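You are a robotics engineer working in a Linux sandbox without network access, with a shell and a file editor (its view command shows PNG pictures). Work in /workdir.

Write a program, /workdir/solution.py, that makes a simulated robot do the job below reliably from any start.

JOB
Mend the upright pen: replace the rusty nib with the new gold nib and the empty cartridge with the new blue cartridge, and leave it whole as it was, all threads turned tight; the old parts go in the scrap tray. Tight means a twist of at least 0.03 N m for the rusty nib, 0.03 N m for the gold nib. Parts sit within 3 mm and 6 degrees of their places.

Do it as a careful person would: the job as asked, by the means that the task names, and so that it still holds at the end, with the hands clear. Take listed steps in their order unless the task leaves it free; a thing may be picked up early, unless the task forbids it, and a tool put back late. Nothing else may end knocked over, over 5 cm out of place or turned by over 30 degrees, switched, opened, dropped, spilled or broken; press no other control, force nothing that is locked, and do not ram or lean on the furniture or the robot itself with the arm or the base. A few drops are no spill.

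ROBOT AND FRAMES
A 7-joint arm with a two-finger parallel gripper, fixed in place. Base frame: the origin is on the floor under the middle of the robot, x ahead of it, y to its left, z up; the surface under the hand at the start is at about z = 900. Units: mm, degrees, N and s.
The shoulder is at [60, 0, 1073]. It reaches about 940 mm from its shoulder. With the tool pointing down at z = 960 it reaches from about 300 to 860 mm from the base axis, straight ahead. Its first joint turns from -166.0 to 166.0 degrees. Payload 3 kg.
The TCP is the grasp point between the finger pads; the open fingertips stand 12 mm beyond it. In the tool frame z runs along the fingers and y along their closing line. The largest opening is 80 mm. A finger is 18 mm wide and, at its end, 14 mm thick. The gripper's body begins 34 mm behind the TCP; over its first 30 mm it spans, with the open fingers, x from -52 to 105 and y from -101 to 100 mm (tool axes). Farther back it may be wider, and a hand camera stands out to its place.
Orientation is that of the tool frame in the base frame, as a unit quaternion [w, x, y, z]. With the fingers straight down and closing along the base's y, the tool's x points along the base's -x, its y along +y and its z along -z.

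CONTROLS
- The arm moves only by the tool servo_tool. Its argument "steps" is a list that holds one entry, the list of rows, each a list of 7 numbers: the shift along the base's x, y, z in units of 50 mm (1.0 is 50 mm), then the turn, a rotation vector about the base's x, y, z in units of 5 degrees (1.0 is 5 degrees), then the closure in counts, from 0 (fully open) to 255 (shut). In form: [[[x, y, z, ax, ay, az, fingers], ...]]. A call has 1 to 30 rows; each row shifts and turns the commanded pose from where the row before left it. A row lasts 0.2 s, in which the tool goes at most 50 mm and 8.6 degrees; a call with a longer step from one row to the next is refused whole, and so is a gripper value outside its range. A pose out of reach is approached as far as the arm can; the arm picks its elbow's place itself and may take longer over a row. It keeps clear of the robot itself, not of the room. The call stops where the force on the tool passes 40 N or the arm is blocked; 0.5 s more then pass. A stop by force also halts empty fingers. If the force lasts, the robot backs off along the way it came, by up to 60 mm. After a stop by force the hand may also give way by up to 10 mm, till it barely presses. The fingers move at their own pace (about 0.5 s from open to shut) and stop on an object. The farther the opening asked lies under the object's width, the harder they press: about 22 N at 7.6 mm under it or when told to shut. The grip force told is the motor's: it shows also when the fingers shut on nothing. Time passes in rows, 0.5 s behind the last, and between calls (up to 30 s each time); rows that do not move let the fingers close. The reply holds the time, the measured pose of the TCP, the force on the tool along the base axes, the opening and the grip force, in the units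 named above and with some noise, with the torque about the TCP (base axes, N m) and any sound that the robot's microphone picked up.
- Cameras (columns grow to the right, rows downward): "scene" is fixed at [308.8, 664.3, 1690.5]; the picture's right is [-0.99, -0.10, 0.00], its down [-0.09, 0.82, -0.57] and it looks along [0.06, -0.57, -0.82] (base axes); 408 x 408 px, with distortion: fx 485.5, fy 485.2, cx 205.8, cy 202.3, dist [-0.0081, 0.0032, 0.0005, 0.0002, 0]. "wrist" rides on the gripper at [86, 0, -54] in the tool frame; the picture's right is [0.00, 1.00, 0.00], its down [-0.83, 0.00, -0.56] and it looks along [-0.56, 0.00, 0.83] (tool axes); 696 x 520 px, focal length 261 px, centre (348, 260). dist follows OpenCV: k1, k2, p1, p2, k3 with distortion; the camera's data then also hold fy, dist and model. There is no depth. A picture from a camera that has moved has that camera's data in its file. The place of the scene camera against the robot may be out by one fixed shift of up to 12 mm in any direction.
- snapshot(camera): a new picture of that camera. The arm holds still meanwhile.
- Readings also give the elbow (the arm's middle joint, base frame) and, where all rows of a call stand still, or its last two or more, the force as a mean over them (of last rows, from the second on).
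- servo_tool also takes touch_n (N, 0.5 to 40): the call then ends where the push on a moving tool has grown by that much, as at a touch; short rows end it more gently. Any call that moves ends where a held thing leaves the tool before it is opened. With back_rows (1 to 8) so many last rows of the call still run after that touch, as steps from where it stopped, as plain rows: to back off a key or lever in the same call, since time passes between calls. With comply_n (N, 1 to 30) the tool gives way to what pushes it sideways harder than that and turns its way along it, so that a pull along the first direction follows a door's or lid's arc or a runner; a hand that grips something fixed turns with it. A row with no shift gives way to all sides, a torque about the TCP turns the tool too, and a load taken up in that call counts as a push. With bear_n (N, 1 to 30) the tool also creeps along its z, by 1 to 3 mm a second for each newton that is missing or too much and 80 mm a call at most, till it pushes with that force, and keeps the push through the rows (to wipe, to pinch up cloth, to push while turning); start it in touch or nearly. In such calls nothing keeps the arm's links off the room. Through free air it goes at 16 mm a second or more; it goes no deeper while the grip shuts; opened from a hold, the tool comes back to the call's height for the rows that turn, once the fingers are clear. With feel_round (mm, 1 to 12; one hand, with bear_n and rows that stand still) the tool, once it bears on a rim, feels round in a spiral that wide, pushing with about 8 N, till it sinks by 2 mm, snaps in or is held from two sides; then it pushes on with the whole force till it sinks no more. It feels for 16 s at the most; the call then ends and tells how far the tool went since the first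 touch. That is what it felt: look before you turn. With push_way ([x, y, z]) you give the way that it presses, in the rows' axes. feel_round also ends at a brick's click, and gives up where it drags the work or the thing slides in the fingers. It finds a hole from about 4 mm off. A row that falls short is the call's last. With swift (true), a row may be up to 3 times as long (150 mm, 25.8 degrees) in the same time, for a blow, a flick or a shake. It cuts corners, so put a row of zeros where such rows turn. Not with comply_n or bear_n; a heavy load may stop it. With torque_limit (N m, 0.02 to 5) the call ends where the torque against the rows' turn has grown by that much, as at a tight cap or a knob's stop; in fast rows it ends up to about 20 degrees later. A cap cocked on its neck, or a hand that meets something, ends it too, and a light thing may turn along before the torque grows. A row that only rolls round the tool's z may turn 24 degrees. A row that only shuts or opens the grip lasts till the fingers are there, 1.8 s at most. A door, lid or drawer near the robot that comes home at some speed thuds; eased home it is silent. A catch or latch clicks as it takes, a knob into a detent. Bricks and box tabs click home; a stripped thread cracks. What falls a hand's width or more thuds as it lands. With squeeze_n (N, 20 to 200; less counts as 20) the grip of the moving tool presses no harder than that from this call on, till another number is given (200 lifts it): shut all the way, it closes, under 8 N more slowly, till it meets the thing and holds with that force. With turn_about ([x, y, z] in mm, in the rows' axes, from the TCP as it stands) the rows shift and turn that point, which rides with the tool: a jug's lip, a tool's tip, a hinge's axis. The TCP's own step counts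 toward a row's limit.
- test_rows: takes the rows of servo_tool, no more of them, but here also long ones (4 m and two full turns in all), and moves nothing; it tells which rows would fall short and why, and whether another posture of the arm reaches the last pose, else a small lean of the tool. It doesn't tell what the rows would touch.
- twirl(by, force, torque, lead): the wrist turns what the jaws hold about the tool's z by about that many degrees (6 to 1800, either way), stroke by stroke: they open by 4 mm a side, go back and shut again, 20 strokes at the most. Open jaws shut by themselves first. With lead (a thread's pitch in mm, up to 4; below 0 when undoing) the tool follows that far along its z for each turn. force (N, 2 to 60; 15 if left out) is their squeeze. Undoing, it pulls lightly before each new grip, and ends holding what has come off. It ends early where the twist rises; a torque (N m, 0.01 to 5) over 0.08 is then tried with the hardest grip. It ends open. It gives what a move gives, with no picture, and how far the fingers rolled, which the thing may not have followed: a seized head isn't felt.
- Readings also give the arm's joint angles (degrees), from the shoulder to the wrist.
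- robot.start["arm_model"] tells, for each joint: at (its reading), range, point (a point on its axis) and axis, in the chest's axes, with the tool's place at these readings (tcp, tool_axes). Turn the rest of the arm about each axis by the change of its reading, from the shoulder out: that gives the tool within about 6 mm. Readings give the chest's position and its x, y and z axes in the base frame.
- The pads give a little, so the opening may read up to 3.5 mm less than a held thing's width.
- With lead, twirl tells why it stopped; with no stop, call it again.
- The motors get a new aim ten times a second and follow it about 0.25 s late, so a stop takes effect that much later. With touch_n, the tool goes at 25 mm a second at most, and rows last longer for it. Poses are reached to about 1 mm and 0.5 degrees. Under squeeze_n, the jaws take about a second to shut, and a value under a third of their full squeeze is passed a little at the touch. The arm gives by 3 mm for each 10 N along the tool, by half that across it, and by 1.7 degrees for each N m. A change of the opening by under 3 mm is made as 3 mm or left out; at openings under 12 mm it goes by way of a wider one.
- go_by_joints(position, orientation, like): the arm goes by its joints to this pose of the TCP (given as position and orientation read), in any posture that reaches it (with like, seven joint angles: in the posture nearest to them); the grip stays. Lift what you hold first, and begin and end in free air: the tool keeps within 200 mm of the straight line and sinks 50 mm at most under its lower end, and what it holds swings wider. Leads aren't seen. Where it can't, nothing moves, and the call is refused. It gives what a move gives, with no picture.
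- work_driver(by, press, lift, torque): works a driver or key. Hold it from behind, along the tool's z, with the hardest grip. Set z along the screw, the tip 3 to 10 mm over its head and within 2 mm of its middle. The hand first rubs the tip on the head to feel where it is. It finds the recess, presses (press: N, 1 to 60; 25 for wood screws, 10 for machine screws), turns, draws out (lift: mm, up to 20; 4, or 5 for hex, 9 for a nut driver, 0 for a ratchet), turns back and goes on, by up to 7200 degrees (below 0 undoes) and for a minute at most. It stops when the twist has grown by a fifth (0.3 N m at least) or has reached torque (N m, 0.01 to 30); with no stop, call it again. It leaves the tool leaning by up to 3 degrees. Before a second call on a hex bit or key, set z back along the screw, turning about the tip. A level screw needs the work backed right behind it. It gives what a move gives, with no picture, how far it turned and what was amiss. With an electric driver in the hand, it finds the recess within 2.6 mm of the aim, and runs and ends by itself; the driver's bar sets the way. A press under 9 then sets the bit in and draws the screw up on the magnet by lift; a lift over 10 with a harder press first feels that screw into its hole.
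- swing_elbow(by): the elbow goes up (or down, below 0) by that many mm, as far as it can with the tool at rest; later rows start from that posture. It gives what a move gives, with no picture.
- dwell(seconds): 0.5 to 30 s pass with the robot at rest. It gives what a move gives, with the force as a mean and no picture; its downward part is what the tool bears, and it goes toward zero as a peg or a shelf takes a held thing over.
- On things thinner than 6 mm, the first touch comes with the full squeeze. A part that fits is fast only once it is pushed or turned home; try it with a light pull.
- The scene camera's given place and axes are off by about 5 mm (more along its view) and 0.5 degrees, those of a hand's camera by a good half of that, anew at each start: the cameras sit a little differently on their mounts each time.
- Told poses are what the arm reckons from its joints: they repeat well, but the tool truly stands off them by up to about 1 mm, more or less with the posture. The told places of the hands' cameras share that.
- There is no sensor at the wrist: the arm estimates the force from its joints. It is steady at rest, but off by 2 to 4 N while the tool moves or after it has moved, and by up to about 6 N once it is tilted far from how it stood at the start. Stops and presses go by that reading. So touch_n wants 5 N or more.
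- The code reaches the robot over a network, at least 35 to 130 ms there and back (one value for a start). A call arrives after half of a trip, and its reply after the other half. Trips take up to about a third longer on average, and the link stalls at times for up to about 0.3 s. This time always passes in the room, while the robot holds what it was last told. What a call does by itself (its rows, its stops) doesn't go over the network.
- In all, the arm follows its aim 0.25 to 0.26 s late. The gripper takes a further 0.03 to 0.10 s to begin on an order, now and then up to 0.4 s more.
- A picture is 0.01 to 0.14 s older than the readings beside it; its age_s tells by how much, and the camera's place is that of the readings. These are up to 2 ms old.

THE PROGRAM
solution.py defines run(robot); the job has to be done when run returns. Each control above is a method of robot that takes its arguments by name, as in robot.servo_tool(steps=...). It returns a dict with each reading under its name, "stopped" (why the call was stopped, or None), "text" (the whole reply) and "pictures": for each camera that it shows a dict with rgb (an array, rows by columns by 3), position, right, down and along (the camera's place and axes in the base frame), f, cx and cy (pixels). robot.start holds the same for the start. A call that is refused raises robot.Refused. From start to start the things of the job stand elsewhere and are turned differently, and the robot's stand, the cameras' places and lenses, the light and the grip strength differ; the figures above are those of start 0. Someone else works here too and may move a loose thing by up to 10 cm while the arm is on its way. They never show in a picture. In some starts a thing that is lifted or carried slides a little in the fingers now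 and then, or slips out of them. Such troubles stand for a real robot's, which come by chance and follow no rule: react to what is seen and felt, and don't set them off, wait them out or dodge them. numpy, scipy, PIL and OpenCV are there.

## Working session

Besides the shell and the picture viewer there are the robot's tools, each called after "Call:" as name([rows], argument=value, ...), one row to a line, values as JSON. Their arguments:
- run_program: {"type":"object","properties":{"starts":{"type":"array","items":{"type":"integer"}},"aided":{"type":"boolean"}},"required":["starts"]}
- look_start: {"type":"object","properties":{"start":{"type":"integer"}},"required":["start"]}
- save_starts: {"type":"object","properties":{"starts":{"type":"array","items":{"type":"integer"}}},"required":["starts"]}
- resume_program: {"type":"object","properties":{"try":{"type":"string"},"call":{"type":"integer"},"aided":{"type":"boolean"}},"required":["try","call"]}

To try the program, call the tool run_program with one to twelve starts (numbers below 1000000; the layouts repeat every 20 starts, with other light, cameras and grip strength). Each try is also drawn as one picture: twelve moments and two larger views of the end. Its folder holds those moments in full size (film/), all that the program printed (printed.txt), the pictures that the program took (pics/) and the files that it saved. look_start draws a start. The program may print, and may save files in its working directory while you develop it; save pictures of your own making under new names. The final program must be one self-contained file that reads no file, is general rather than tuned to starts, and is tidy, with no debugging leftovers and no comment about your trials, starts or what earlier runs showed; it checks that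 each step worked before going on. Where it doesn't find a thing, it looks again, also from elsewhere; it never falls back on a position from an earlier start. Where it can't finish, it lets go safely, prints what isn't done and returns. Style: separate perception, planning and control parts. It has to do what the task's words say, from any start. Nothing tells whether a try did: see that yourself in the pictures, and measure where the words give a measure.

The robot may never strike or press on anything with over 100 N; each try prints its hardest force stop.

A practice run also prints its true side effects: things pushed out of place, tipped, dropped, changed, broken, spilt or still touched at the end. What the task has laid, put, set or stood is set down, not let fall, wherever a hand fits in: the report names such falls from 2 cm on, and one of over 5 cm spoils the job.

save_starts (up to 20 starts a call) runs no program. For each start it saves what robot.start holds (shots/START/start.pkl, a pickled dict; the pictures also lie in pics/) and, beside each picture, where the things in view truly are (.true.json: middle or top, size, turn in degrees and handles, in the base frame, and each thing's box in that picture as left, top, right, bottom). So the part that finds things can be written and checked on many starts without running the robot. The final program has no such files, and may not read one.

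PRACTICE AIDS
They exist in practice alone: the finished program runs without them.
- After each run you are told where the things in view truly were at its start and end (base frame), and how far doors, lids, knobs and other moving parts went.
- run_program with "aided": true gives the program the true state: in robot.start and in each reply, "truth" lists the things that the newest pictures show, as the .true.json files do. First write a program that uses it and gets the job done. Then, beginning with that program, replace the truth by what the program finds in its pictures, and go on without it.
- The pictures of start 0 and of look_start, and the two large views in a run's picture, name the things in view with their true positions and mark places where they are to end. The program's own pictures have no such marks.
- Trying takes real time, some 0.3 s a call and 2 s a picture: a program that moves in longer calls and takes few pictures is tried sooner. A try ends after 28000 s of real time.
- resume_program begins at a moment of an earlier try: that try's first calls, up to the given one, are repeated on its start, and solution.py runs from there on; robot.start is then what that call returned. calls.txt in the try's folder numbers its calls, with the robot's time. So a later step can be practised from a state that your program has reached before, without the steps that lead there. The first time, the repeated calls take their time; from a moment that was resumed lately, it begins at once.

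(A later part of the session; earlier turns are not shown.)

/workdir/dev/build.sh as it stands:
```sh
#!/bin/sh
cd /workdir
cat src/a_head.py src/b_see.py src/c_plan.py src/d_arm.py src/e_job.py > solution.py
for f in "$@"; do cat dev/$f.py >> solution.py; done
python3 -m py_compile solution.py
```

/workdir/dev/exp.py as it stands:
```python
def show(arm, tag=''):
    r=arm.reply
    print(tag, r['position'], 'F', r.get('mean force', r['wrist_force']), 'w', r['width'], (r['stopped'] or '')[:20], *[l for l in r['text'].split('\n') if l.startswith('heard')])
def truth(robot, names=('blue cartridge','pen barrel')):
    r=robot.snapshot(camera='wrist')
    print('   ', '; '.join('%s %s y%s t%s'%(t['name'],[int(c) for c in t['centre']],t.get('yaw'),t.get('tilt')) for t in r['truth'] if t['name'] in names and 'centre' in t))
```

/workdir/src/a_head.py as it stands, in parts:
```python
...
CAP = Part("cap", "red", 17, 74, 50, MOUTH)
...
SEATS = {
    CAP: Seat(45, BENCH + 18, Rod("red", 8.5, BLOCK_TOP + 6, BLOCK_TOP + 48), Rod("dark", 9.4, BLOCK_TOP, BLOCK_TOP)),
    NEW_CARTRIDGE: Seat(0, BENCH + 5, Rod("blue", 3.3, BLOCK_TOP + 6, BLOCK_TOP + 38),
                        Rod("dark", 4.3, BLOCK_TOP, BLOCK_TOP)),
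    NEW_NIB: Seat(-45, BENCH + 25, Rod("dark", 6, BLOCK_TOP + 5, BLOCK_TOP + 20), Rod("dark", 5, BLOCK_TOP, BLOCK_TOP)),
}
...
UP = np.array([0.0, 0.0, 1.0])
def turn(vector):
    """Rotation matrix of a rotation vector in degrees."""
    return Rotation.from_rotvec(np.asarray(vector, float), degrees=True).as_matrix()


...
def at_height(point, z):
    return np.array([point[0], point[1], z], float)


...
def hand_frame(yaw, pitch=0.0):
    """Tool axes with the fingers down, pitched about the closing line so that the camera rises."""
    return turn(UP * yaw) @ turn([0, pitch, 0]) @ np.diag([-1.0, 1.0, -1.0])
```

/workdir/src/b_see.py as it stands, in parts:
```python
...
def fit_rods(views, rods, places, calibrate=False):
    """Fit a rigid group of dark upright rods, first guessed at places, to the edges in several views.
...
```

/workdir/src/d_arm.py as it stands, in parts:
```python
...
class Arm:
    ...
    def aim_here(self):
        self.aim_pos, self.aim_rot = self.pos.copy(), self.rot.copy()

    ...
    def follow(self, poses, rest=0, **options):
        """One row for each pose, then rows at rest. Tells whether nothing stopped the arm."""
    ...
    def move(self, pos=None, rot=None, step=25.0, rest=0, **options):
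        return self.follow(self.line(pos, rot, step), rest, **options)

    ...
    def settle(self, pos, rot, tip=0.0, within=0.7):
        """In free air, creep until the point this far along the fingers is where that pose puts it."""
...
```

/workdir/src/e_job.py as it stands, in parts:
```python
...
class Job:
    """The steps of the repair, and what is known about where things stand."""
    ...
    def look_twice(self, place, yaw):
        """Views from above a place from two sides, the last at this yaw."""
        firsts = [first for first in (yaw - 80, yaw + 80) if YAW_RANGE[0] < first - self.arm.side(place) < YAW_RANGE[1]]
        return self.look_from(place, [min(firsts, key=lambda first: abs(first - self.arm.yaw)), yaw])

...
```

```bash
cd /workdir && awk '/^> put_cap_on/,/^> XXX/' runs/052_start1006/trace.txt | cut -c1-210 | head -130
```

```text
> put_cap_on
  > measure_seat cap
    < choose_yaw -34.86
    #272 servo t 521.9 [393.7, 253.5, 1068.3] F [0.17, -1.71, -1.86] w 26.0
    #273 snap [393.7, 253.5, 1068.3] blue cartridge [421, 156, 962] y-159.0 t6; gold nib [422, 153, 1008] y93.0 t5; pen barrel [421, 158, 943] y-156.0 t5
    #274 servo t 525.5 [393.6, 253.4, 1068.6] F [-1.42, -0.79, -1.14] w 26.0
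    #275 snap [393.6, 253.4, 1068.6] 
    < fit_rods [[[394.7, 253.4, 0.0]],0.89]
  < measure_seat [[394.7, 253.4, 0.0],-34.86,[V,V]]
  > take_from_block cap 168.45
    > measure_seat cap 168.45
      < choose_yaw -34.86
      #276 servo t 529.1 [394.1, 253.0, 1068.0] F [-0.77, -0.99, -0.82] w 26.0
      #277 snap [394.1, 253.0, 1068.0] 
      #278 servo t 532.9 [394.0, 253.1, 1068.4] F [-0.35, -0.77, -1.18] w 26.0
      #279 snap [394.0, 253.1, 1068.4] 
      < fit_rods [[[394.7, 253.4, 0.0]],0.91]
    < measure_seat [[394.7, 253.4, 0.0],-34.86,[V,V]]
    > grip cap [394.7, 253.4, 968.0] -34.86
      #280 servo t 534.3 [394.0, 253.1, 1068.3] F [-0.34, -0.84, -1.14] w 31.2
      #281 servo t 536.2 [394.3, 253.9, 1014.3] F [0.51, -1.94, -1.1] w 31.2
      #282 servo t 538.8 [394.3, 254.3, 968.5] F [0.2, -2.0, -1.5] w 31.2
      #283 servo t 539.8 [394.7, 253.1, 967.8] F [0.4, -1.1, -1.9] w 31.2
      #284 servo t 541.5 [394.7, 253.1, 967.8] F [0.36, -1.07, -1.89] w 16.4
    < grip True
    > lift cap
      #285 servo t 544.7 [394.4, 253.0, 1115.3] F [0.6, -1.8, -2.2] w 16.4
  < take_from_block -34.86
  > measure_barrel -30.06
    #286 servo t 548.4 [421.2, 159.6, 1115.1] F [0.8, -0.63, -1.47] w 16.4
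    #287 snap [421.2, 159.6, 1115.1] pen cap [420, 158, 1102] y-14.0 t1; HELD cap x2.0 y-0.1 slid0.1 t1
    #288 servo t 552.0 [421.2, 159.4, 1115.2] F [-0.88, -1.0, -1.78] w 16.4
    #289 snap [421.2, 159.4, 1115.2] pen cap [419, 160, 1103] y-93.0 t1; HELD cap x2.3 y-0.6 slid-0.8 t1
    < fit_rods [[[419.7, 159.4, 0.0]],0.57]
  > lower_into [419.7, 159.4, 0.0] -30.06 1040.00 1000.00
    #290 servo t 553.8 [419.9, 159.0, 1098.1] F [-0.33, -0.38, -1.61] w 16.4
    #291 servo t 554.8 [419.9, 158.9, 1098.1] F [-0.5, -0.2, -1.6] w 16.4
    #292 servo t 555.9 [419.6, 159.8, 1098.4] F [-0.1, -1.3, -1.6] w 16.4
    #293 servo t 560.3 [420.1, 160.1, 1067.0] F [-1.4, -0.4, -0.7] w 16.4 stopped in row 19: the force on the tool changed by as much 
    #294 servo t 561.1 [419.6, 159.4, 1070.2] F [-0.3, 0.7, -0.4] w 16.4
    #295 servo t 562.1 [418.6, 160.1, 1071.5] F [0.8, -1.8, -0.4] w 16.4
    #296 servo t 563.8 [418.8, 160.3, 1066.9] F [-1.8, -2.1, 1.2] w 16.4 stopped in row 5: the force on the tool changed by as much a
    #297 servo t 564.6 [418.6, 159.8, 1070.9] F [-0.2, 2.0, -0.7] w 16.4
    #298 servo t 565.7 [419.8, 159.3, 1070.8] F [-0.3, 0.0, -0.6] w 16.4
    #299 servo t 566.7 [420.2, 158.5, 1070.7] F [-1.0, 0.2, -1.6] w 16.4
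    #300 servo t 567.7 [420.8, 159.0, 1070.8] F [-0.8, -0.8, -1.1] w 16.4
    #301 servo t 569.4 [421.5, 159.3, 1067.0] F [-1.1, -0.8, 0.0] w 16.4 stopped in row 5: the force on the tool changed by as much a
    #302 servo t 570.2 [420.0, 159.3, 1070.5] F [-1.5, -0.7, -2.3] w 16.4
    #303 servo t 571.2 [421.2, 159.7, 1071.1] F [0.4, -1.3, -2.1] w 16.4
    #304 servo t 572.2 [420.5, 159.9, 1071.1] F [0.9, -1.8, -1.8] w 16.4
    #305 servo t 573.3 [420.5, 159.9, 1071.1] F [1.0, -1.7, -2.0] w 16.4
    #306 servo t 574.3 [420.3, 161.1, 1070.9] F [-0.4, -0.9, -0.8] w 16.4
    #307 servo t 575.3 [420.3, 161.0, 1070.9] F [-0.4, -0.9, -0.7] w 16.4
    #308 servo t 576.3 [419.4, 160.0, 1070.9] F [-0.6, -1.4, -1.9] w 16.4
    #309 servo t 578.0 [419.8, 160.3, 1066.9] F [0.6, -0.8, 1.0] w 16.4 stopped in row 5: the force on the tool changed by as much a
    #310 servo t 578.8 [419.6, 160.4, 1071.1] F [0.0, -0.1, -0.6] w 16.4
    #311 servo t 579.8 [419.2, 159.3, 1071.0] F [1.0, -0.4, -1.0] w 16.4
    #312 servo t 580.9 [419.3, 158.4, 1071.1] F [0.2, 0.2, -1.4] w 16.4
    #313 servo t 581.9 [419.3, 158.4, 1071.1] F [0.1, 0.1, -1.5] w 16.4
    #314 servo t 582.9 [418.4, 158.3, 1070.2] F [1.2, -0.3, -0.1] w 16.4
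    #315 servo t 583.9 [418.4, 158.1, 1070.7] F [0.9, 1.0, 0.6] w 16.4
    #316 servo t 585.0 [418.4, 158.1, 1070.7] F [0.9, 1.1, 0.8] w 16.4
    #317 servo t 586.7 [419.6, 158.4, 1067.0] F [0.4, 0.5, -0.3] w 16.4 stopped in row 6: the force on the tool changed by as much a
    #318 servo t 587.7 [418.6, 158.4, 1070.9] F [-0.7, -0.4, 0.0] w 16.4
    #319 servo t 588.7 [419.1, 158.6, 1070.9] F [1.2, -0.5, -0.4] w 16.4
    #320 servo t 589.8 [419.1, 158.6, 1070.9] F [1.1, -0.6, 0.0] w 16.4
    #321 servo t 590.8 [420.1, 159.1, 1070.8] F [0.2, -0.5, -0.3] w 16.4
    #322 servo t 591.8 [420.0, 160.0, 1070.9] F [0.9, -0.9, 0.0] w 16.4
    #323 servo t 592.9 [419.1, 158.9, 1070.9] F [-0.8, 0.0, -1.3] w 16.4
    #324 servo t 593.9 [419.1, 158.9, 1070.9] F [-0.8, -0.1, -1.5] w 16.4
    #325 servo t 595.6 [419.8, 159.6, 1066.9] F [1.2, -0.7, 0.6] w 16.4 stopped in row 6: the force on the tool changed by as much a
    #326 servo t 596.4 [419.3, 159.5, 1070.8] F [-0.5, 0.0, -1.4] w 16.4
    #327 servo t 597.6 [418.2, 160.3, 1070.9] F [0.4, -0.2, -1.5] w 16.4
    #328 servo t 598.6 [418.2, 160.3, 1070.9] F [0.5, -0.2, -1.5] w 16.4
    #329 servo t 599.6 [417.1, 161.2, 1071.0] F [1.1, -0.5, -1.7] w 16.4
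    #330 servo t 600.7 [417.2, 160.0, 1071.0] F [0.3, -1.1, -1.6] w 16.4
    #331 servo t 601.7 [417.0, 161.4, 1070.9] F [0.1, -1.3, 0.6] w 16.4
    #332 servo t 602.7 [417.2, 160.1, 1070.9] F [1.2, -0.3, -0.8] w 16.0
    #333 servo t 604.4 [418.0, 160.5, 1066.9] F [0.1, -0.7, 0.4] w 16.0 stopped in row 5: the force on the tool changed by as much a
    #334 servo t 605.3 [417.2, 160.3, 1071.2] F [0.0, -0.5, -1.0] w 16.0
    #335 servo t 606.3 [419.5, 159.1, 1071.2] F [-1.3, 0.3, -0.6] w 16.0
    #336 servo t 607.3 [420.8, 158.5, 1070.0] F [-0.3, 1.0, 1.1] w 16.0
    #337 servo t 608.4 [421.9, 158.5, 1070.8] F [-0.2, -0.1, -0.7] w 16.0
    #338 servo t 609.4 [421.8, 158.5, 1070.8] F [-0.1, -0.1, -0.7] w 16.0
    #339 servo t 610.4 [421.7, 157.6, 1070.9] F [0.0, 0.5, -1.1] w 16.0
    #340 servo t 612.2 [422.3, 158.3, 1067.2] F [0.1, 0.2, -1.4] w 16.0 stopped in row 6: the force on the tool changed by as much a
    #341 servo t 613.0 [421.5, 157.7, 1071.0] F [-1.6, 0.6, -0.8] w 16.0
    #342 servo t 614.0 [421.3, 159.7, 1071.0] F [-0.4, -1.5, -1.5] w 16.0
    #343 servo t 615.0 [420.9, 161.1, 1070.7] F [0.4, -1.2, -0.8] w 16.0
    #344 servo t 616.0 [420.6, 161.8, 1071.9] F [0.0, -1.2, -1.3] w 16.0
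    #345 servo t 618.0 [421.1, 161.8, 1067.1] F [-0.3, -0.8, 2.1] w 16.0 stopped in row 6: the force on the tool changed by as much a
    #346 servo t 618.9 [420.8, 161.7, 1071.1] F [-0.6, -1.2, -1.6] w 16.0
    #347 servo t 619.9 [419.5, 159.4, 1071.1] F [-0.5, -1.2, -0.4] w 16.0
    #348 servo t 620.9 [419.0, 158.0, 1071.0] F [0.8, 0.0, -0.2] w 16.0
    #349 servo t 621.9 [418.2, 157.0, 1071.1] F [-0.1, -0.3, -0.3] w 16.0
    #350 servo t 623.7 [419.0, 157.7, 1067.1] F [0.2, 0.5, 2.2] w 16.0 stopped in row 6: the force on the tool changed by as much a
    #351 servo t 624.5 [417.8, 157.1, 1071.2] F [-1.8, 0.5, 0.5] w 16.0
    #352 servo t 625.5 [419.2, 157.8, 1071.2] F [-1.2, 0.3, 0.2] w 16.0
    #353 servo t 626.6 [419.7, 159.1, 1071.0] F [0.2, 0.3, 0.6] w 16.0
    #354 servo t 628.4 [419.9, 159.5, 1067.1] F [-0.1, -1.7, 1.7] w 16.0 stopped in row 6: the force on the tool changed by as much a
    #355 servo t 629.2 [419.6, 159.2, 1070.2] F [-0.3, -0.4, -1.3] w 16.0
> stand_clear
  #356 servo t 630.8 [418.9, 158.9, 1185.2] F [0.5, -2.1, -1.6] w 16.0
```

```bash
cd /workdir && ls runs/052_start1018 runs/052_start1018/pics runs/052_start1018/film; cat dev/mont.py; head -40 runs/052_start1018/trace.txt | cut -c1-260; awk '/^> screw_new_nib/,/^> put_cap/' runs/052_start1006/trace.txt | cut -c1-200 | tail -50
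```

```text
runs/052_start1018:
calls.txt
film
film.png
pics
printed.txt
shots.pkl
solution.py
trace.txt

runs/052_start1018/film:
00_0s.png
01_15s.png
02_33s.png
03_39s.png
04_50s.png
05_62s.png
06_74s.png
07_86s.png
08_98s.png
09_104s.png
10_117s.png
11_126s.png

runs/052_start1018/pics:
000_scene.json
000_scene.png
000_wrist.json
000_wrist.png
004_wrist.json
004_wrist.png
007_wrist.json
007_wrist.png
009_wrist.json
009_wrist.png
012_wrist.json
012_wrist.png
014_wrist.json
014_wrist.png
017_wrist.json
017_wrist.png
019_wrist.json
019_wrist.png
022_wrist.json
022_wrist.png
024_wrist.json
024_wrist.png
036_wrist.json
036_wrist.png
038_wrist.json
038_wrist.png
043_wrist.json
043_wrist.png
046_wrist.json
046_wrist.png
import sys, pickle, numpy as np
from PIL import Image, ImageDraw
def load(f):
    if f.endswith('.pkl'):
        d=pickle.load(open(f,'rb')); p=d['pictures'] if 'pictures' in d else {'w':d}
        return Image.fromarray(list(p.values())[0]['rgb'])
    return Image.open(f).convert('RGB')
# mont.py out cols scale crop|- files...
out, cols, sc, crop = sys.argv[1], int(sys.argv[2]), float(sys.argv[3]), sys.argv[4]
ims=[]
for f in sys.argv[5:]:
    im=load(f)
    if crop!='-': im=im.crop(tuple(map(int,crop.split(','))))
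    im=im.resize((int(im.width*sc),int(im.height*sc)),Image.BICUBIC)
    ImageDraw.Draw(im).text((3,3),'/'.join(f.split('/')[-3:]),fill=(255,255,0))
    ims.append(im)
w=max(i.width for i in ims);h=max(i.height for i in ims)
W=Image.new('RGB',(w*cols,h*((len(ims)+cols-1)//cols)))
for i,im in enumerate(ims): W.paste(im,(i%cols*w,i//cols*h))
W.save(out)
> survey
  > find_pen
    < spot_pen [377.9, 325.9, 0.0]
    #2 servo t 2.0 [304.4, 250.1, 1229.5] F [0.3, 2.1, 0.8] w 79.9
    #3 go_by t 3.7 [303.9, 250.3, 1230.0] F [1.8, 2.0, -0.7] w 79.9
    #4 snap [303.9, 250.3, 1230.0] blue cartridge [383, 484, 941] y-86.0 t0; gold nib [380, 529, 957] y-86.0 t0; pen cap [369, 310, 1017] y-90.0 t0; pen barrel [370, 310, 943] y-90.0 t0; scrap tray [370, 160, 909] y-90.0 t0; spares block [383, 484, 915] y-86.0
    < spot_pen [373.9, 308.3, 0.0]
    #5 servo t 7.6 [374.1, 308.2, 1082.4] F [0.47, 0.28, -0.97] w 79.9
    #6 snap [374.1, 308.2, 1082.4] 
    #7 servo t 11.4 [374.2, 308.1, 1082.5] F [1.69, 3.57, -0.42] w 79.9
    #8 snap [374.2, 308.1, 1082.5] 
    #9 servo t 15.3 [373.9, 308.2, 1082.6] F [2.06, 0.54, 0.0] w 79.9
    #10 snap [373.9, 308.2, 1082.6] 
    #11 servo t 19.1 [373.4, 308.3, 1082.0] F [-0.39, 0.38, -1.04] w 79.9
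    #12 snap [373.4, 308.3, 1082.0] 
    < spot_pen [373.9, 306.8, 0.0]
    < fit_rods [[[371.0, 309.3, 0.0],[371.0, 309.3, 0.0]],0.86]
    < spot_clip -179.71
  < find_pen [V,V,V,V]
  > find_block [V,V,V,V] [371.0, 309.3, 0.0]
    < spot_block [[389.0, 479.3, 0.0],[0.1, -1.0, 0.0]]
    #13 servo t 25.6 [388.5, 479.1, 1082.3] F [-0.08, 2.48, -1.25] w 79.9
    #14 snap [388.5, 479.1, 1082.3] 
    #15 servo t 29.4 [389.2, 478.8, 1082.4] F [-0.12, 1.62, -0.93] w 79.9
    #16 snap [389.2, 478.8, 1082.4] 
    #17 servo t 33.2 [389.1, 478.9, 1082.5] F [1.11, 2.26, -0.52] w 79.9
    #18 snap [389.1, 478.9, 1082.5] 
    #19 servo t 37.0 [389.3, 479.0, 1082.5] F [2.48, 2.5, -0.88] w 79.9
    #20 snap [389.3, 479.0, 1082.5] 
    < spot_block [[389.0, 481.3, 0.0],[0.1, -1.0, 0.0]]
    < fit_rods [[[386.9, 438.7, 0.0],[384.2, 483.7, 0.0],[381.6, 528.6, 0.0]],0.95]
  > find_tray [V,V,V,V] [371.0, 309.3, 0.0]
    < spot_tray [[371.0, 156.3, 0.0],87]
> take_cap_off
  < choose_yaw -24.16
  > pull_off cap -24.16 11 7.50 [14]
    > grip cap [371.0, 309.3, 1030.0] -24.16
      #21 servo t 39.5 [389.2, 479.0, 1082.6] F [2.47, 2.36, -0.93] w 31.1
      #22 servo t 42.0 [370.9, 309.0, 1076.4] F [0.9, 2.3, -1.2] w 31.1
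      #23 servo t 44.5 [370.9, 309.4, 1030.2] F [0.5, 1.3, -1.2] w 31.1
  #236 twirl t 435.2 [422.4, 154.0, 1010.2] F [-0.14, -0.82, -1.3] w 20.0 fingers rolled: 45.0 strokes: 2
  #237 servo t 436.4 [422.4, 153.9, 1010.2] F [-0.07, -0.57, -1.38] w 26.0
  > straighten
    #238 servo t 437.6 [420.5, 159.9, 1010.5] F [1.3, -1.9, 0.0] w 26.0
  > regrip gold nib 20.14 1009.50
    #239 servo t 438.7 [420.4, 159.8, 1010.3] F [0.76, -2.37, 0.09] w 26.0
    #240 servo t 439.5 [420.4, 159.7, 1010.3] F [1.1, -1.0, -0.8] w 26.0
    #241 servo t 441.1 [420.4, 159.8, 1010.4] F [0.22, -0.92, -1.5] w 12.0
  > lean 6 4.75 8.50
    #242 servo t 442.7 [422.0, 153.0, 1010.7] F [-0.99, -0.33, 0.27] w 12.0
    #243 servo t 443.9 [422.1, 152.3, 1010.5] F [-1.21, 0.17, 2.71] w 12.0
    #244 servo t 445.1 [422.6, 151.0, 1010.5] F [-0.5, 0.32, 3.57] w 12.0
    #245 servo t 446.4 [422.6, 150.1, 1010.3] F [-0.51, 1.11, 1.52] w 12.0
    #246 servo t 447.6 [422.6, 149.6, 1010.5] F [-1.28, 2.89, 1.07] w 12.0
    #247 servo t 448.8 [423.1, 148.6, 1010.4] F [-2.2, 4.8, 1.35] w 12.0
  < lean 8.50
  #248 twirl t 462.9 [422.5, 150.0, 1011.1] F [-1.08, -0.69, -0.28] w 19.6 fingers rolled: 45.0 strokes: 2
  #249 servo t 464.1 [422.5, 150.0, 1011.1] F [-1.34, -0.53, 0.08] w 25.6
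  > straighten
    #250 servo t 465.5 [420.4, 159.8, 1012.0] F [-1.6, -1.3, -1.6] w 25.6
  > regrip gold nib 53.01 1009.50
    #251 servo t 466.5 [420.8, 159.7, 1011.5] F [-0.89, -2.16, -0.85] w 25.6
    #252 servo t 467.8 [420.4, 160.0, 1011.3] F [0.3, 0.0, -2.5] w 25.6
    #253 servo t 468.8 [420.5, 159.7, 1010.3] F [-1.2, 0.6, -2.4] w 25.6
    #254 servo t 470.4 [420.5, 159.7, 1010.4] F [-1.2, 0.51, -2.32] w 12.0
  > lean 7 7.75 9.00
    #255 servo t 472.2 [422.5, 149.2, 1010.2] F [0.95, 2.72, 1.13] w 12.0
    #256 servo t 473.4 [422.5, 148.2, 1010.1] F [-0.1, 4.4, 2.05] w 12.0
    #257 servo t 474.7 [423.0, 147.8, 1010.2] F [-1.44, 4.61, 0.96] w 12.0
  < lean 9.25
  #258 twirl t 489.7 [422.3, 149.5, 1011.3] F [0.26, 0.07, 0.56] w 20.8 fingers rolled: 21.0 strokes: 2 stopped: the twist at the wrist rose to the torque asked for
  #259 servo t 490.9 [422.3, 149.5, 1011.3] F [0.31, -0.04, 0.56] w 25.6
  > straighten
    #260 servo t 492.3 [421.2, 159.8, 1012.2] F [-1.3, 0.2, 1.2] w 25.6
  > regrip gold nib 30.72 1009.50
    #261 servo t 493.4 [421.0, 160.1, 1012.0] F [-1.24, -0.56, 1.93] w 25.6
    #262 servo t 494.4 [420.7, 160.6, 1011.9] F [1.2, -0.3, -0.5] w 25.6
    #263 servo t 495.4 [420.9, 160.4, 1010.9] F [0.3, 0.1, -0.3] w 25.6
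    #264 servo t 496.4 [420.8, 160.4, 1010.1] F [-0.1, -0.6, -1.8] w 25.6
    #265 servo t 498.0 [420.8, 160.4, 1010.2] F [-0.08, -0.75, -1.73] w 12.0
  > lean 8 8.50 9.50
    #266 servo t 500.1 [422.5, 147.8, 1009.6] F [1.23, 3.7, 2.34] w 12.0
    #267 servo t 501.3 [422.7, 147.0, 1009.7] F [-2.29, 4.21, 1.61] w 12.0
    #268 servo t 502.5 [422.7, 146.1, 1009.7] F [0.4, 5.01, 0.02] w 12.0
  < lean 10.00
  #269 twirl t 514.0 [423.2, 148.5, 1010.5] F [0.42, 0.14, -0.74] w 20.0 fingers rolled: 2.0 strokes: 2 stopped: the twist at the wrist rose to the torque asked for
  #270 servo t 515.0 [423.2, 148.5, 1010.5] F [0.5, -0.06, -0.78] w 26.0
  > straighten
    #271 servo t 516.4 [420.8, 159.5, 1011.3] F [-1.0, -2.1, -1.9] w 26.0
> put_cap_on
```

```bash
cd /workdir && for s in 1015 1019 1003 1009 1010 1011 1012 1013 1014 1017 1006; do echo "== $s"; awk '/^> take_cap_off/,/^> unscrew/' runs/052_start$s/trace.txt | awk '/> measure_seat/,/> push_down/' | grep -E "HELD|stopped|lower_into|push_down" | cut -c1-200 | sed 's/: the force on.*//; s/pen cap.*HELD/HELD/' ; done
```

```text
== 1015
    #34 snap [116.7, 560.9, 1115.0] HELD cap x0.5 y-1.0 slid0.0 t0
    #36 snap [117.2, 560.4, 1114.9] HELD cap x1.3 y-0.4 slid-0.1 t0
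  > lower_into [117.9, 561.0, 0.0] 66.11 930.00 924.00
    #41 servo t 71.6 [118.0, 561.6, 980.0] F [-0.7, -0.7, -2.2] w 16.4 stopped in row 8
    #45 servo t 76.0 [116.8, 560.0, 980.0] F [-0.1, -0.1, -0.6] w 16.4 stopped in row 6
    #49 servo t 80.4 [118.7, 562.1, 979.9] F [-0.1, 1.7, -0.6] w 16.4 stopped in row 6
    #57 servo t 88.5 [116.9, 560.9, 980.0] F [-0.7, -0.2, 0.5] w 16.4 stopped in row 5
    #62 servo t 94.0 [118.9, 560.8, 979.8] F [-1.2, 0.7, 0.3] w 16.2 stopped in row 6
    #65 servo t 97.4 [118.0, 561.0, 979.3] F [-0.5, 0.7, -1.6] w 16.2 stopped in row 6
    #73 servo t 105.6 [117.4, 558.4, 979.8] F [-0.8, 0.6, -0.6] w 16.0 stopped in row 6
    #81 servo t 113.9 [118.3, 563.8, 979.9] F [-1.0, -0.6, -0.7] w 16.0 stopped in row 6
    #86 servo t 119.2 [115.3, 561.5, 979.7] F [-1.3, -0.5, 0.0] w 16.0 stopped in row 5
    #92 servo t 125.4 [120.2, 559.4, 979.6] F [-0.6, -0.8, 0.2] w 16.0 stopped in row 6
  > push_down 968.00 6
== 1019
    #35 snap [383.6, 440.9, 1115.3] HELD cap x0.5 y-1.0 slid0.3 t0
    #37 snap [382.8, 440.5, 1115.2] HELD cap x1.2 y-1.6 slid0.2 t0
  > lower_into [383.9, 440.7, 0.0] 74.68 930.00 924.00
    #40 servo t 68.4 [383.9, 440.0, 980.7] F [-1.9, 1.1, -0.2] w 16.0 stopped in row 7
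    #48 servo t 76.6 [383.5, 439.1, 980.4] F [-0.4, 0.3, -0.1] w 16.0 stopped in row 6
    #54 servo t 82.8 [383.9, 441.9, 980.3] F [-2.0, -0.1, 1.2] w 16.0 stopped in row 5
  > push_down 968.00 6
== 1003
    #37 snap [399.3, 340.1, 1114.4] HELD cap x0.7 y-0.3 slid-0.6 t0
    #39 snap [399.3, 340.3, 1114.2] HELD cap x0.3 y-0.7 slid-0.8 t0
  > lower_into [400.6, 339.4, 0.0] 230.91 930.00 924.00
    #42 servo t 75.5 [400.4, 339.5, 979.5] F [-0.6, 1.3, 0.4] w 16.1 stopped in row 8
  > push_down 968.00 6
== 1009
    #36 snap [85.4, 536.9, 1114.6] HELD cap x-0.1 y-0.6 slid-0.4 t0
    #38 snap [85.7, 536.2, 1114.3] HELD cap x-0.2 y-0.2 slid-0.7 t1
  > lower_into [86.1, 536.3, 0.0] 15.24 930.00 924.00
  > push_down 968.00 6
== 1010
    #37 snap [316.2, 433.4, 1114.1] HELD cap x1.5 y-0.6 slid-0.9 t0
    #39 snap [316.0, 433.8, 1114.0] HELD cap x1.3 y-0.4 slid-0.0 t0
  > lower_into [315.9, 434.2, 0.0] 20.49 930.00 924.00
  > push_down 968.00 6
== 1011
    #39 snap [447.5, 400.0, 1115.3] HELD cap x1.9 y-0.8 slid-0.7 t0
    #41 snap [447.5, 400.0, 1115.1] HELD cap x1.4 y-0.6 slid-0.9 t0
  > lower_into [447.7, 400.4, 0.0] -26.09 930.00 924.00
  > push_down 968.00 6
== 1012
    #35 snap [146.4, 625.0, 1114.5] HELD cap x-0.3 y-1.1 slid0.5 t0
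    #37 snap [146.8, 624.9, 1114.9] HELD cap x0.9 y-2.0 slid0.9 t0
  > lower_into [146.1, 626.1, 0.0] 262.20 930.00 924.00
  > push_down 968.00 6
== 1013
    #37 snap [271.8, 178.0, 1115.3] HELD cap x0.6 y-0.4 slid0.3 t1
    #39 snap [272.0, 177.9, 1115.2] HELD cap x0.6 y-0.6 slid0.2 t1
  > lower_into [272.0, 179.0, 0.0] 52.12 930.00 924.00
  > push_down 968.00 6
== 1014
    #68 snap [120.2, 450.8, 1115.4] HELD cap x1.3 y-0.0 slid4.4 t1
    #70 snap [120.5, 450.6, 1115.0] HELD cap x1.7 y-0.1 slid4.0 t1
  > lower_into [120.4, 450.2, 0.0] 67.35 930.00 924.00
    #77 servo t 144.1 [120.4, 449.7, 972.1] F [-0.4, -0.4, 2.0] w 16.0 stopped in row 10
  > push_down 968.00 6
== 1017
    #35 snap [343.6, 324.2, 1114.7] HELD cap x1.8 y-0.3 slid0.7 t1
    #37 snap [343.4, 324.3, 1115.1] HELD cap x1.2 y-0.6 slid0.1 t0
  > lower_into [343.4, 324.1, 0.0] 42.85 930.00 924.00
  > push_down 968.00 6
== 1006
    #34 snap [393.2, 253.3, 1115.1] HELD cap x1.1 y-0.7 slid0.1 t0
    #36 snap [393.6, 253.2, 1114.8] HELD cap x1.8 y-0.3 slid0.8 t0
  > lower_into [393.9, 253.0, 0.0] -34.86 930.00 924.00
  > push_down 968.00 6
```

```bash
cd /workdir && for s in 1015 1019 1003 1009 1010 1011 1012 1013 1014 1017; do echo "== $s"; awk '/^> put_cap_on/,/^> stand_clear/' runs/052_start$s/trace.txt | awk '/> measure_seat/,/> push_down/' | grep -E "HELD|stopped|lower_into|push_down|gold nib|fit_rods" | cut -c1-200 | sed 's/: the force on.*//; s/pen cap.*HELD/HELD/; s/blue cartridge [^;]*;//' | tail -n +2 | grep -v "fit_rods.*XX"; grep -m1 "pen barrel" runs/052_start$s/trace.txt | grep -o "pen barrel[^;]*"; grep -m1 -A1 "< fit_rods" runs/052_start$s/trace.txt | head -1; done
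```

```text
== 1015
    < fit_rods [[[117.5, 561.8, 0.0]],0.82]
      < fit_rods [[[117.8, 562.0, 0.0]],0.73]
    #345 snap [219.9, 446.2, 1114.8] HELD cap x-1.6 y1.3 slid-0.2 t1
    #347 snap [219.7, 446.3, 1114.8] HELD cap x-2.0 y0.8 slid-0.2 t1
    < fit_rods [[[218.4, 446.7, 0.0]],0.80]
  > lower_into [218.4, 446.7, 0.0] 196.41 1040.00 1000.00
  > push_down 1030.00 26
pen barrel [219, 445, 943] y-45.0 t0
    < fit_rods [[[218.9, 446.8, 0.0],[218.9, 446.8, 0.0]],0.84]
== 1019
    < fit_rods [[[384.4, 442.0, 0.0]],0.64]
      < fit_rods [[[383.8, 439.4, 0.0]],0.66]
    #313 snap [369.1, 310.5, 1115.3] HELD cap x0.2 y-1.1 slid-0.7 t0
    #315 snap [369.2, 310.3, 1115.4] HELD cap x-0.8 y-0.3 slid-0.6 t0
    < fit_rods [[[370.1, 308.4, 0.0]],0.55]
  > lower_into [370.1, 308.4, 0.0] -2.96 1040.00 1000.00
    #323 servo t 550.3 [369.9, 308.6, 1066.6] F [0.3, -2.1, 0.1] w 17.5 stopped in row 19
    #326 servo t 553.5 [369.5, 308.4, 1066.7] F [-0.2, 0.5, 1.7] w 17.5 stopped in row 5
    #330 servo t 557.8 [371.2, 308.6, 1066.7] F [-1.7, 0.9, 0.2] w 17.5 stopped in row 5
    #335 servo t 563.2 [370.2, 310.3, 1066.2] F [1.1, 0.4, 0.5] w 17.5 stopped in row 6
    #343 servo t 571.3 [369.8, 307.1, 1066.7] F [-2.7, 1.1, -0.1] w 17.5 stopped in row 5
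    #351 servo t 579.5 [370.3, 309.1, 1066.3] F [-0.4, -0.3, -0.5] w 17.5 stopped in row 6
    #357 servo t 585.9 [368.0, 309.2, 1065.9] F [-2.1, -1.0, -1.2] w 17.5 stopped in row 6
    #362 servo t 591.1 [372.8, 308.4, 1066.6] F [-1.0, -0.1, -0.7] w 17.5 stopped in row 5
  > push_down 1030.00 26
pen barrel [370, 310, 943] y-90.0 t0
    < fit_rods [[[369.6, 310.3, 0.0],[369.6, 310.3, 0.0]],0.61]
== 1003
    < fit_rods [[[400.1, 339.0, 0.0]],0.86]
      < fit_rods [[[400.0, 338.7, 0.0]],0.95]
    #293 snap [370.3, 260.4, 1115.2] gold nib [373, 253, 1008] y-177.0 t5; HELD cap x2.6 y-0.3 slid0.2 t0
    #295 snap [370.6, 260.4, 1114.9] HELD cap x2.6 y-0.6 slid0.9 t0
    < fit_rods [[[371.4, 257.2, 0.0]],0.77]
  > lower_into [371.4, 257.2, 0.0] -26.07 1040.00 1000.00
    #298 servo t 535.2 [371.9, 257.5, 1083.9] F [0.9, 0.4, -1.2] w 16.1 stopped in row 11
    #301 servo t 540.2 [371.3, 257.9, 1066.9] F [0.6, 1.7, 0.0] w 16.1 stopped in row 13
    #305 servo t 544.9 [372.6, 257.9, 1067.5] F [2.0, 1.6, -1.5] w 16.1 stopped in row 6
  > push_down 1030.00 26
pen barrel [370, 260, 943] y-90.0 t0
    < fit_rods [[[369.9, 259.7, 0.0],[369.9, 259.7, 0.0]],0.73]
== 1009
    < fit_rods [[[86.4, 536.7, 0.0]],0.96]
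      < fit_rods [[[86.3, 536.3, 0.0]],0.89]
    #297 snap [181.9, 480.3, 1115.2] HELD cap x0.4 y-1.2 slid0.2 t1
    #299 snap [182.2, 480.1, 1115.0] HELD cap x0.2 y-0.1 slid-0.0 t1
    < fit_rods [[[184.8, 479.3, 0.0]],0.77]
  > lower_into [184.8, 479.3, 0.0] 15.69 1040.00 1000.00
    #304 servo t 554.0 [184.8, 480.7, 1089.7] F [2.0, 0.3, -0.3] w 16.1 stopped in row 8
  > push_down 1030.00 26
pen barrel [184, 481, 943] y-45.0 t0
    < fit_rods [[[182.7, 480.5, 0.0],[182.7, 480.5, 0.0]],0.86]
== 1010
    < fit_rods [[[315.0, 434.3, 0.0]],0.71]
      < fit_rods [[[316.4, 435.1, 0.0]],0.96]
    #280 snap [420.4, 309.7, 1114.8] HELD cap x-2.2 y0.8 slid-0.2 t0
    #282 snap [420.0, 310.2, 1115.1] HELD cap x-1.8 y0.9 slid0.1 t0
    < fit_rods [[[419.6, 310.6, 0.0]],0.88]
  > lower_into [419.6, 310.6, 0.0] 160.85 1040.00 1000.00
  > push_down 1030.00 26
pen barrel [420, 310, 943] y-90.0 t0
    < fit_rods [[[420.2, 310.6, 0.0],[420.2, 310.6, 0.0]],0.66]
== 1011
    < fit_rods [[[447.0, 399.8, 0.0]],0.73]
      < fit_rods [[[447.0, 399.7, 0.0]],0.68]
    #275 snap [519.8, 309.4, 1114.9] HELD cap x1.3 y-0.5 slid-0.1 t1
    #277 snap [519.6, 309.2, 1114.8] HELD cap x0.6 y-0.2 slid-0.2 t1
    < fit_rods [[[520.0, 310.3, 0.0]],0.89]
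  > lower_into [520.0, 310.3, 0.0] -5.02 1040.00 1000.00
  > push_down 1030.00 26
pen barrel [520, 310, 943] y-90.0 t0
    < fit_rods [[[520.0, 309.7, 0.0],[520.0, 309.7, 0.0]],0.83]
== 1012
    < fit_rods [[[145.4, 626.0, 0.0]],0.77]
      < fit_rods [[[145.0, 626.7, 0.0]],0.70]
    #308 snap [149.5, 515.1, 1115.6] HELD cap x-1.0 y0.4 slid1.6 t0
    #310 snap [149.2, 515.5, 1115.6] HELD cap x0.4 y-0.4 slid1.6 t0
    < fit_rods [[[148.5, 516.2, 0.0]],0.79]
  > lower_into [148.5, 516.2, 0.0] 17.25 1040.00 1000.00
  > push_down 1030.00 26
pen barrel [149, 516, 943] y-45.0 t0
    < fit_rods [[[148.9, 516.5, 0.0],[148.9, 516.5, 0.0]],0.85]
== 1013
    < fit_rods [[[271.3, 178.2, 0.0]],0.79]
      < fit_rods [[[271.4, 178.1, 0.0]],0.93]
    #294 snap [370.1, 209.5, 1115.6] HELD cap x0.0 y-1.0 slid0.6 t1
    #296 snap [370.0, 209.6, 1115.2] HELD cap x0.7 y-0.8 slid0.2 t1
    < fit_rods [[[369.1, 210.1, 0.0]],0.86]
  > lower_into [369.1, 210.1, 0.0] -19.84 1040.00 1000.00
    #299 servo t 545.8 [369.9, 211.1, 1050.7] F [0.5, -1.4, 0.6] w 16.1 stopped in row 27
    #302 servo t 549.4 [368.9, 211.2, 1051.3] F [3.2, 0.3, 0.3] w 16.1 stopped in row 5
    #307 servo t 554.9 [370.8, 210.1, 1051.4] F [0.8, 0.9, -0.2] w 16.1 stopped in row 5
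    #312 servo t 560.5 [369.6, 211.9, 1051.1] F [1.6, -0.8, 1.6] w 16.1 stopped in row 5
    #320 servo t 569.4 [369.0, 210.3, 1051.1] F [-0.4, 0.4, -0.5] w 16.1 stopped in row 6
    #324 servo t 574.0 [369.4, 210.8, 1051.1] F [2.4, 2.1, 1.4] w 16.1 stopped in row 5
    #331 servo t 581.7 [366.8, 210.7, 1051.0] F [2.1, -0.2, -0.4] w 16.1 stopped in row 5
  > push_down 1030.00 26
pen barrel [370, 210, 943] y-90.0 t0
    < fit_rods [[[369.7, 209.7, 0.0],[369.7, 209.7, 0.0]],0.77]
== 1014
    < fit_rods [[[120.5, 448.9, 0.0]],0.71]
      < fit_rods [[[120.4, 448.9, 0.0]],0.68]
    #339 snap [220.3, 516.8, 1115.6] HELD cap x1.0 y-0.4 slid0.6 t2
    #341 snap [220.5, 516.4, 1115.6] HELD cap x1.5 y0.4 slid0.6 t1
    < fit_rods [[[219.6, 516.3, 0.0]],0.82]
  > lower_into [219.6, 516.3, 0.0] 30.82 1040.00 1000.00
  > push_down 1030.00 26
pen barrel [219, 516, 943] y-45.0 t0
    < fit_rods [[[220.0, 516.3, 0.0],[220.0, 516.3, 0.0]],0.78]
== 1017
    < fit_rods [[[343.2, 324.0, 0.0]],0.89]
      < fit_rods [[[342.1, 323.4, 0.0]],0.79]
    #274 snap [420.4, 209.3, 1115.5] HELD cap x-0.5 y0.6 slid0.5 t0
    #276 snap [420.0, 209.3, 1114.5] HELD cap x-0.8 y0.7 slid0.5 t0
    < fit_rods [[[419.1, 209.9, 0.0]],0.88]
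  > lower_into [419.1, 209.9, 0.0] 153.26 1040.00 1000.00
  > push_down 1030.00 26
pen barrel [420, 210, 943] y-90.0 t0
    < fit_rods [[[420.0, 209.6, 0.0],[420.0, 209.6, 0.0]],0.83]
```

```bash
cd /workdir && cat dev/exp.py dev/e3.py; python3 dev/sumry.py 044 043 042 041 040 039 038 | cut -c1-140
```

```text
def show(arm, tag=''):
    r=arm.reply
    print(tag, r['position'], 'F', r.get('mean force', r['wrist_force']), 'w', r['width'], (r['stopped'] or '')[:20], *[l for l in r['text'].split('\n') if l.startswith('heard')])
def truth(robot, names=('blue cartridge','pen barrel')):
    r=robot.snapshot(camera='wrist')
    print('   ', '; '.join('%s %s y%s t%s'%(t['name'],[int(c) for c in t['centre']],t.get('yaw'),t.get('tilt')) for t in r['truth'] if t['name'] in names and 'centre' in t))
def run(robot):
    job=Job(robot); arm=job.arm; arm.closure=255
    job.pen=np.array([519.8,260.0,0]); N=('gold nib','pen barrel'); yaw=arm.yaw
    def tw(by,tq):
        arm.take(robot.twirl(by=by,force=60,torque=tq,lead=1.0)); arm.aim_here(); arm.closure=int(round(255*(1-arm.width/80)))
        print('twirl',by,tq,arm.reply['fingers rolled'],arm.reply['strokes'],arm.reply['stopped'],arm.width, 'yaw %.0f'%arm.yaw); truth(robot,N)
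        arm.open(26); job.straighten(); job.regrip(NEW_NIB,yaw-arm.yaw,1009.5)
    truth(robot,N)
    for by,tq in ((45,.055),(45,.055),(45,.055),(45,.055),(45,.075),(-30,.03),(-30,.04),(-30,.05),(-30,.07)):
        a=job.lean(4,5.5,7); show(arm,a); tw(by,tq)
start1 | Stopped: the rusty nib did not get into the tray. Not done: scrapping  | strokes 5 pulls 1 0 hops [1] cartF None tw  turn  odd [] r
start1 | The pen is mended. | strokes 5 pulls 1 1 hops [0, 0, 0, 0] cartF None tw 200 105! turn 1080 odd [] refind 0 trays 0 ['pop', 'snap']
start2 | Stopped: the blue cartridge stands -16.5 mm off its seat. Not done: fi | strokes 5 pulls 1 1 hops [0, 0] cartF None tw  turn  odd [
start8 | The pen is mended. | strokes 5 pulls 1 1 hops [0, 0, 1, 0] cartF None tw 147! turn 1074 odd [] refind 0 trays 0 ['pop', 'snap']Traceback (most recent call last):
  File "/workdir/dev/sumry.py", line 3, in <module>
    T=open(d+'/trace.txt').read(); P=open(d+'/printed.txt').read().strip().split('\n')[-1][:70]
      ~~~~^^^^^^^^^^^^^^^^
FileNotFoundError: [Errno 2] No such file or directory: '/workdir/runs/040_start2/trace.txt'
```

```bash
cd /workdir && cat > dev/e4.py <<'EOF'
def run(robot):
    job=Job(robot); arm=job.arm; arm.closure=255
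    hole=np.array([387.2,438.8,0]); yaw=74.31; rot=hand_frame(yaw); N=('pen cap','spares block')
    arm.move(at_height(hole,988),rot)
    for x,y in [(0,0),(2,0),(-2,0),(0,2),(0,-2),(2,2),(-2.5,-2)]:
        aim=hole+rot[:,0]*x+rot[:,1]*y
        arm.settle(at_height(aim,984),rot,50,within=.45)
        arm.move(at_height(arm.aim_pos,970),step=2,touch_n=7); show(arm,(x,y))
        if arm.pos[2]>976:
            t=arm.reply['t']
            arm.follow([],rest=3,bear_n=8,feel_round=4); print('   feel %.1fs'%(arm.reply['t']-t),[l for l in arm.reply['text'].split('\n') if not l.startswith(('t:','orient','wrist_t','grip','joint','elbow','chest'))])
            arm.aim_here()
        truth(robot,N)
        arm.move(at_height(arm.aim_pos,986),step=5)
        truth(robot,N)
EOF
dev/build.sh exp e4; sed -n 36,40p runs/052_start1018/calls.txt | cut -c1-120
```

```text
36 61.6 s servo_tool
37 61.6 s snapshot
38 64.1 s servo_tool
39 65.0 s servo_tool
40 65.9 s servo_tool
```

Call:
resume_program(try="052_start1018", call=36, aided=true)

```text
start 1018: the program ran to its end; ended at 164 s after 65 calls; force stops 0; side effects: pen cap is still touched; picture: runs/053_start1018/film.png
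truly, at the start (base frame, mm): blue cartridge middle [383.0, 484.0, 941.0], turned -86.0 degrees; gold nib middle [380.0, 529.0, 957.0], turned -86.0 degrees; pen cap middle [369.0, 310.0, 1017.0], turned -90.0 degrees; scrap tray top [370.0, 160.0, 904.0], turned -90.0 degrees; pen barrel middle [370.0, 310.0, 943.0], turned -90.0 degrees; scrap tray middle [370.0, 160.0, 909.0], turned -90.0 degrees; spares block middle [383.0, 484.0, 915.0], turned -86.0 degrees; blank jotter middle [550.0, 395.0, 903.0], turned -94.0 degrees; hot foil press ram middle [755.0, 180.0, 1086.0], slid to -0.0 (shut 0.0, open 36.0); hot foil press lever middle [743.0, 73.0, 1222.0], turned to -0.0 degrees (shut 0.0, open 65.0); blank jotter middle [550.0, 15.0, 903.0], turned -91.0 degrees; blank jotter middle [550.0, 500.0, 903.0], turned -87.0 degrees
truly, at the end (base frame, mm): blue cartridge middle [379.0, 482.0, 941.0], turned -90.0 degrees; gold nib middle [380.0, 526.0, 957.0], turned -90.0 degrees; pen cap middle [387.0, 441.0, 970.0], turned 7.0 degrees; rusty nib middle [370.0, 310.0, 1008.0], turned -90.0 degrees; scrap tray top [370.0, 160.0, 904.0], turned -90.0 degrees; spares block middle [379.0, 481.0, 915.0], turned -90.0 degrees; pen barrel middle [370.0, 310.0, 943.0], turned -90.0 degrees; blank jotter middle [550.0, 395.0, 903.0], turned -94.0 degrees; blank jotter middle [550.0, 500.0, 903.0], turned -87.0 degrees; maker bench drawer one middle [397.0, 285.0, 750.0], slid to 0.0 (shut 0.0, open 331.0); scrap tray middle [370.0, 160.0, 909.0], turned -90.0 degrees; hot foil press power switch middle [770.0, 370.0, 986.0], turned to -45.0 degrees (shut -45.0, open 45.0); maker bench drawer two middle [397.0, 285.0, 604.0], slid to 0.0 (shut 0.0, open 331.0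)
truly, parts that move: hot foil press ram slides from 0 (shut) to 36 (open) mm: -0 at the start, -0 to -0 on the way, -0 at the end; hot foil press lever turns from 0 (shut) to 65 (open) degrees: -0 at the start, -0 to -0 on the way, -0 at the end; maker bench drawer one slides from 0 (shut) to 331 (open) mm: 0 at the start, 0 to 0 on the way, 0 at the end; hot foil press power switch turns from -45 (shut) to 45 (open) degrees: -45 at the start, -45 to -45 on the way, -45 at the end; hot foil press die slides from 0 (shut) to 18 (open) mm: -0 at the start, -0 to -0 on the way, -0 at the end; hot foil press table slides from 0 (shut) to 130 (open) mm: 0 at the start, 0 to 0 on the way, 0 at the end; maker bench drawer two slides from 0 (shut) to 331 (open) mm: 0 at the start, 0 to 0 on the way, 0 at the end
stopped in row 6: th
   feel 6.6s ['position: [386.4, 438.0, 967.4]', 'wrist_force: [0.9, 0.7, -0.4]', 'mean force: [0.36, 1.65, 5.06]', 'width: 16.2', 'the tool went since the first touch: [-1.7, -3.2, -12.1]', 'stopped in row 3: it sank and bears again, or is held from two sides; the commanded pose is now the measured one']
    pen cap [385, 437, 955] y7.0 t1; spares block [383, 482, 915] y-87.0 t0
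    pen cap [385, 437, 973] y7.0 t1; spares block [383, 482, 915] y-87.0 t0
(0, 2) [385.0, 440.0, 979.4] F [1.9, 2.6, 0.1] w 16.2 stopped in row 5: th
   feel 5.4s ['position: [386.8, 441.6, 967.5]', 'wrist_force: [0.4, 0.3, -0.8]', 'mean force: [-0.27, 0.43, 5.59]', 'width: 16.2', 'the tool went since the first touch: [1.7, 1.6, -12.0]', 'stopped in row 3: it sank and bears again, or is held from two sides; the commanded pose is now the measured one']
    pen cap [386, 440, 955] y7.0 t2; spares block [382, 485, 915] y-86.0 t0
    pen cap [386, 440, 974] y7.0 t2; spares block [382, 485, 915] y-86.0 t0
(0, -2) [388.5, 438.5, 979.4] F [0.8, 2.1, 0.6] w 16.2 stopped in row 5: th
   feel 5.5s ['position: [387.4, 440.5, 967.4]', 'wrist_force: [2.6, 1.6, -0.8]', 'mean force: [1.37, 1.11, 5.67]', 'width: 16.2', 'the tool went since the first touch: [-1.1, 2.1, -12.0]', 'stopped in row 3: it sank and bears again, or is held from two sides; the commanded pose is now the measured one']
    pen cap [386, 439, 955] y7.0 t2; spares block [383, 484, 915] y-86.0 t0
    pen cap [386, 439, 974] y7.0 t2; spares block [383, 484, 915] y-86.0 t0
(2, 2) [384.8, 437.2, 979.1] F [3.2, 3.1, 0.0] w 16.2 stopped in row 6: th
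   feel 8.6s ['position: [378.6, 438.9, 967.1]', 'wrist_force: [1.3, 1.9, -0.6]', 'mean force: [1.63, 1.37, 5.77]', 'width: 16.2', 'the tool went since the first touch: [-6.3, 1.7, -12.0]', 'stopped in row 3: it sank and bears again, or is held from two sides; the commanded pose is now the measured one']
    pen cap [377, 437, 955] y7.0 t3; spares block [377, 481, 915] y-90.0 t0
    pen cap [377, 437, 974] y7.0 t3; spares block [377, 481, 915] y-90.0 t0
(-2.5, -2) [389.5, 440.4, 979.0] F [1.7, 2.8, 0.8] w 16.2 stopped in row 6: th
   feel 17.0s ['position: [389.0, 441.8, 978.9]', 'wrist_force: [2.0, -0.3, 5.8]', 'mean force: [0.87, 0.98, 6.8]', 'width: 16.2', 'the tool went since the first touch: [-0.5, 1.1, -0.2]']
    pen cap [388, 440, 967] y6.0 t2; spares block [379, 481, 915] y-90.0 t0
    pen cap [387, 441, 970] y7.0 t2; spares block [379, 481, 915] y-90.0 t0
```

```bash
cd /workdir && head -12 runs/053_start1018/printed.txt | cut -c1-260; cat > dev/e4.py <<'EOF'
def run(robot):
    job=Job(robot); arm=job.arm; arm.closure=255
    hole=np.array([387.2,438.8,0]); yaw=74.31; rot=hand_frame(yaw); N=('pen cap','spares block')
    arm.move(at_height(hole,990),rot)
    way=rot[:,1]; hang=50
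    def pose(foot,angle):
        r=turn(np.cross(UP,way)*angle)@rot
        return foot-r[:,2]*hang, r
    for x,y in [(0,0),(2,0),(-2,0),(0,2),(0,-2),(2,2),(-2.5,-2),(0,0)]:
        aim=hole+rot[:,0]*x+rot[:,1]*y
        p,r=pose(at_height(aim-way*3,936),12)
        arm.move(p,r); arm.settle(p,r,50,within=.6)
        arm.move(at_height(arm.aim_pos,arm.aim_pos[2]-12),step=2,touch_n=5); show(arm,(x,y))
        foot=arm.pos+arm.rot[:,2]*hang; print('   foot',np.round(foot-aim,1))
        poses=[pose(foot+way*k*5-UP*k*1.5,12) for k in (.25,.5,.75,1)]
        f2=foot+way*5-UP*1.5
        arm.follow(poses,rest=2); show(arm,'  slid')
        truth(robot,N)
        arm.follow([pose(f2-UP*k*1-way*k*0.5,12-12*k) for k in np.arange(1,7)/6],rest=2); show(arm,'  upright')
        arm.move(at_height(arm.aim_pos,962),step=2,touch_n=7); show(arm,'  down')
        truth(robot,N)
        arm.move(at_height(arm.aim_pos,990),step=5)
        v=job.look_twice(hole,yaw); (hole,),sh=fit_rods(v,[SEATS[CAP].empty],[hole]); print('   hole',hole.round(1),sh)
        arm.move(at_height(hole,990),rot)
EOF
sed -i 's/job=Job(robot); arm=job.arm; arm.closure=255/job=Job(robot); arm=job.arm; arm.closure=255; job.held=CAP; job.hang=50; job.pen_top=1040/' dev/e4.py; dev/build.sh exp e4
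```

```text
(0, 0) [386.9, 438.8, 979.8] F [1.1, 1.1, 1.0] w 16.2 stopped in row 5: th
   feel 3.3s ['position: [386.8, 439.0, 967.7]', 'wrist_force: [2.8, 0.4, -0.5]', 'mean force: [1.42, -0.2, 5.15]', 'width: 16.2', 'the tool went since the first touch: [-0.4, 0.0, -12.0]', 'stopped in row 3: it sank and bears again, or is held from two sides;
    pen cap [386, 438, 955] y7.0 t0; spares block [383, 484, 915] y-86.0 t0
    pen cap [385, 438, 973] y7.0 t0; spares block [383, 484, 915] y-86.0 t0
(2, 0) [386.6, 436.7, 979.6] F [1.6, 1.7, 0.5] w 16.2 stopped in row 6: th
   feel 5.2s ['position: [388.1, 438.1, 967.7]', 'wrist_force: [0.6, 1.0, -1.2]', 'mean force: [1.24, 0.61, 5.74]', 'width: 16.2', 'the tool went since the first touch: [1.3, 1.1, -12.0]', 'stopped in row 3: it sank and bears again, or is held from two sides; 
    pen cap [387, 437, 955] y7.0 t1; spares block [383, 483, 915] y-86.0 t0
    pen cap [387, 437, 974] y7.0 t1; spares block [383, 483, 915] y-86.0 t0
(-2, 0) [388.3, 440.7, 979.8] F [0.3, 1.4, -2.2] w 16.2 stopped in row 6: th
   feel 6.6s ['position: [386.4, 438.0, 967.4]', 'wrist_force: [0.9, 0.7, -0.4]', 'mean force: [0.36, 1.65, 5.06]', 'width: 16.2', 'the tool went since the first touch: [-1.7, -3.2, -12.1]', 'stopped in row 3: it sank and bears again, or is held from two sides
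    pen cap [385, 437, 955] y7.0 t1; spares block [383, 482, 915] y-87.0 t0
    pen cap [385, 437, 973] y7.0 t1; spares block [383, 482, 915] y-87.0 t0
```

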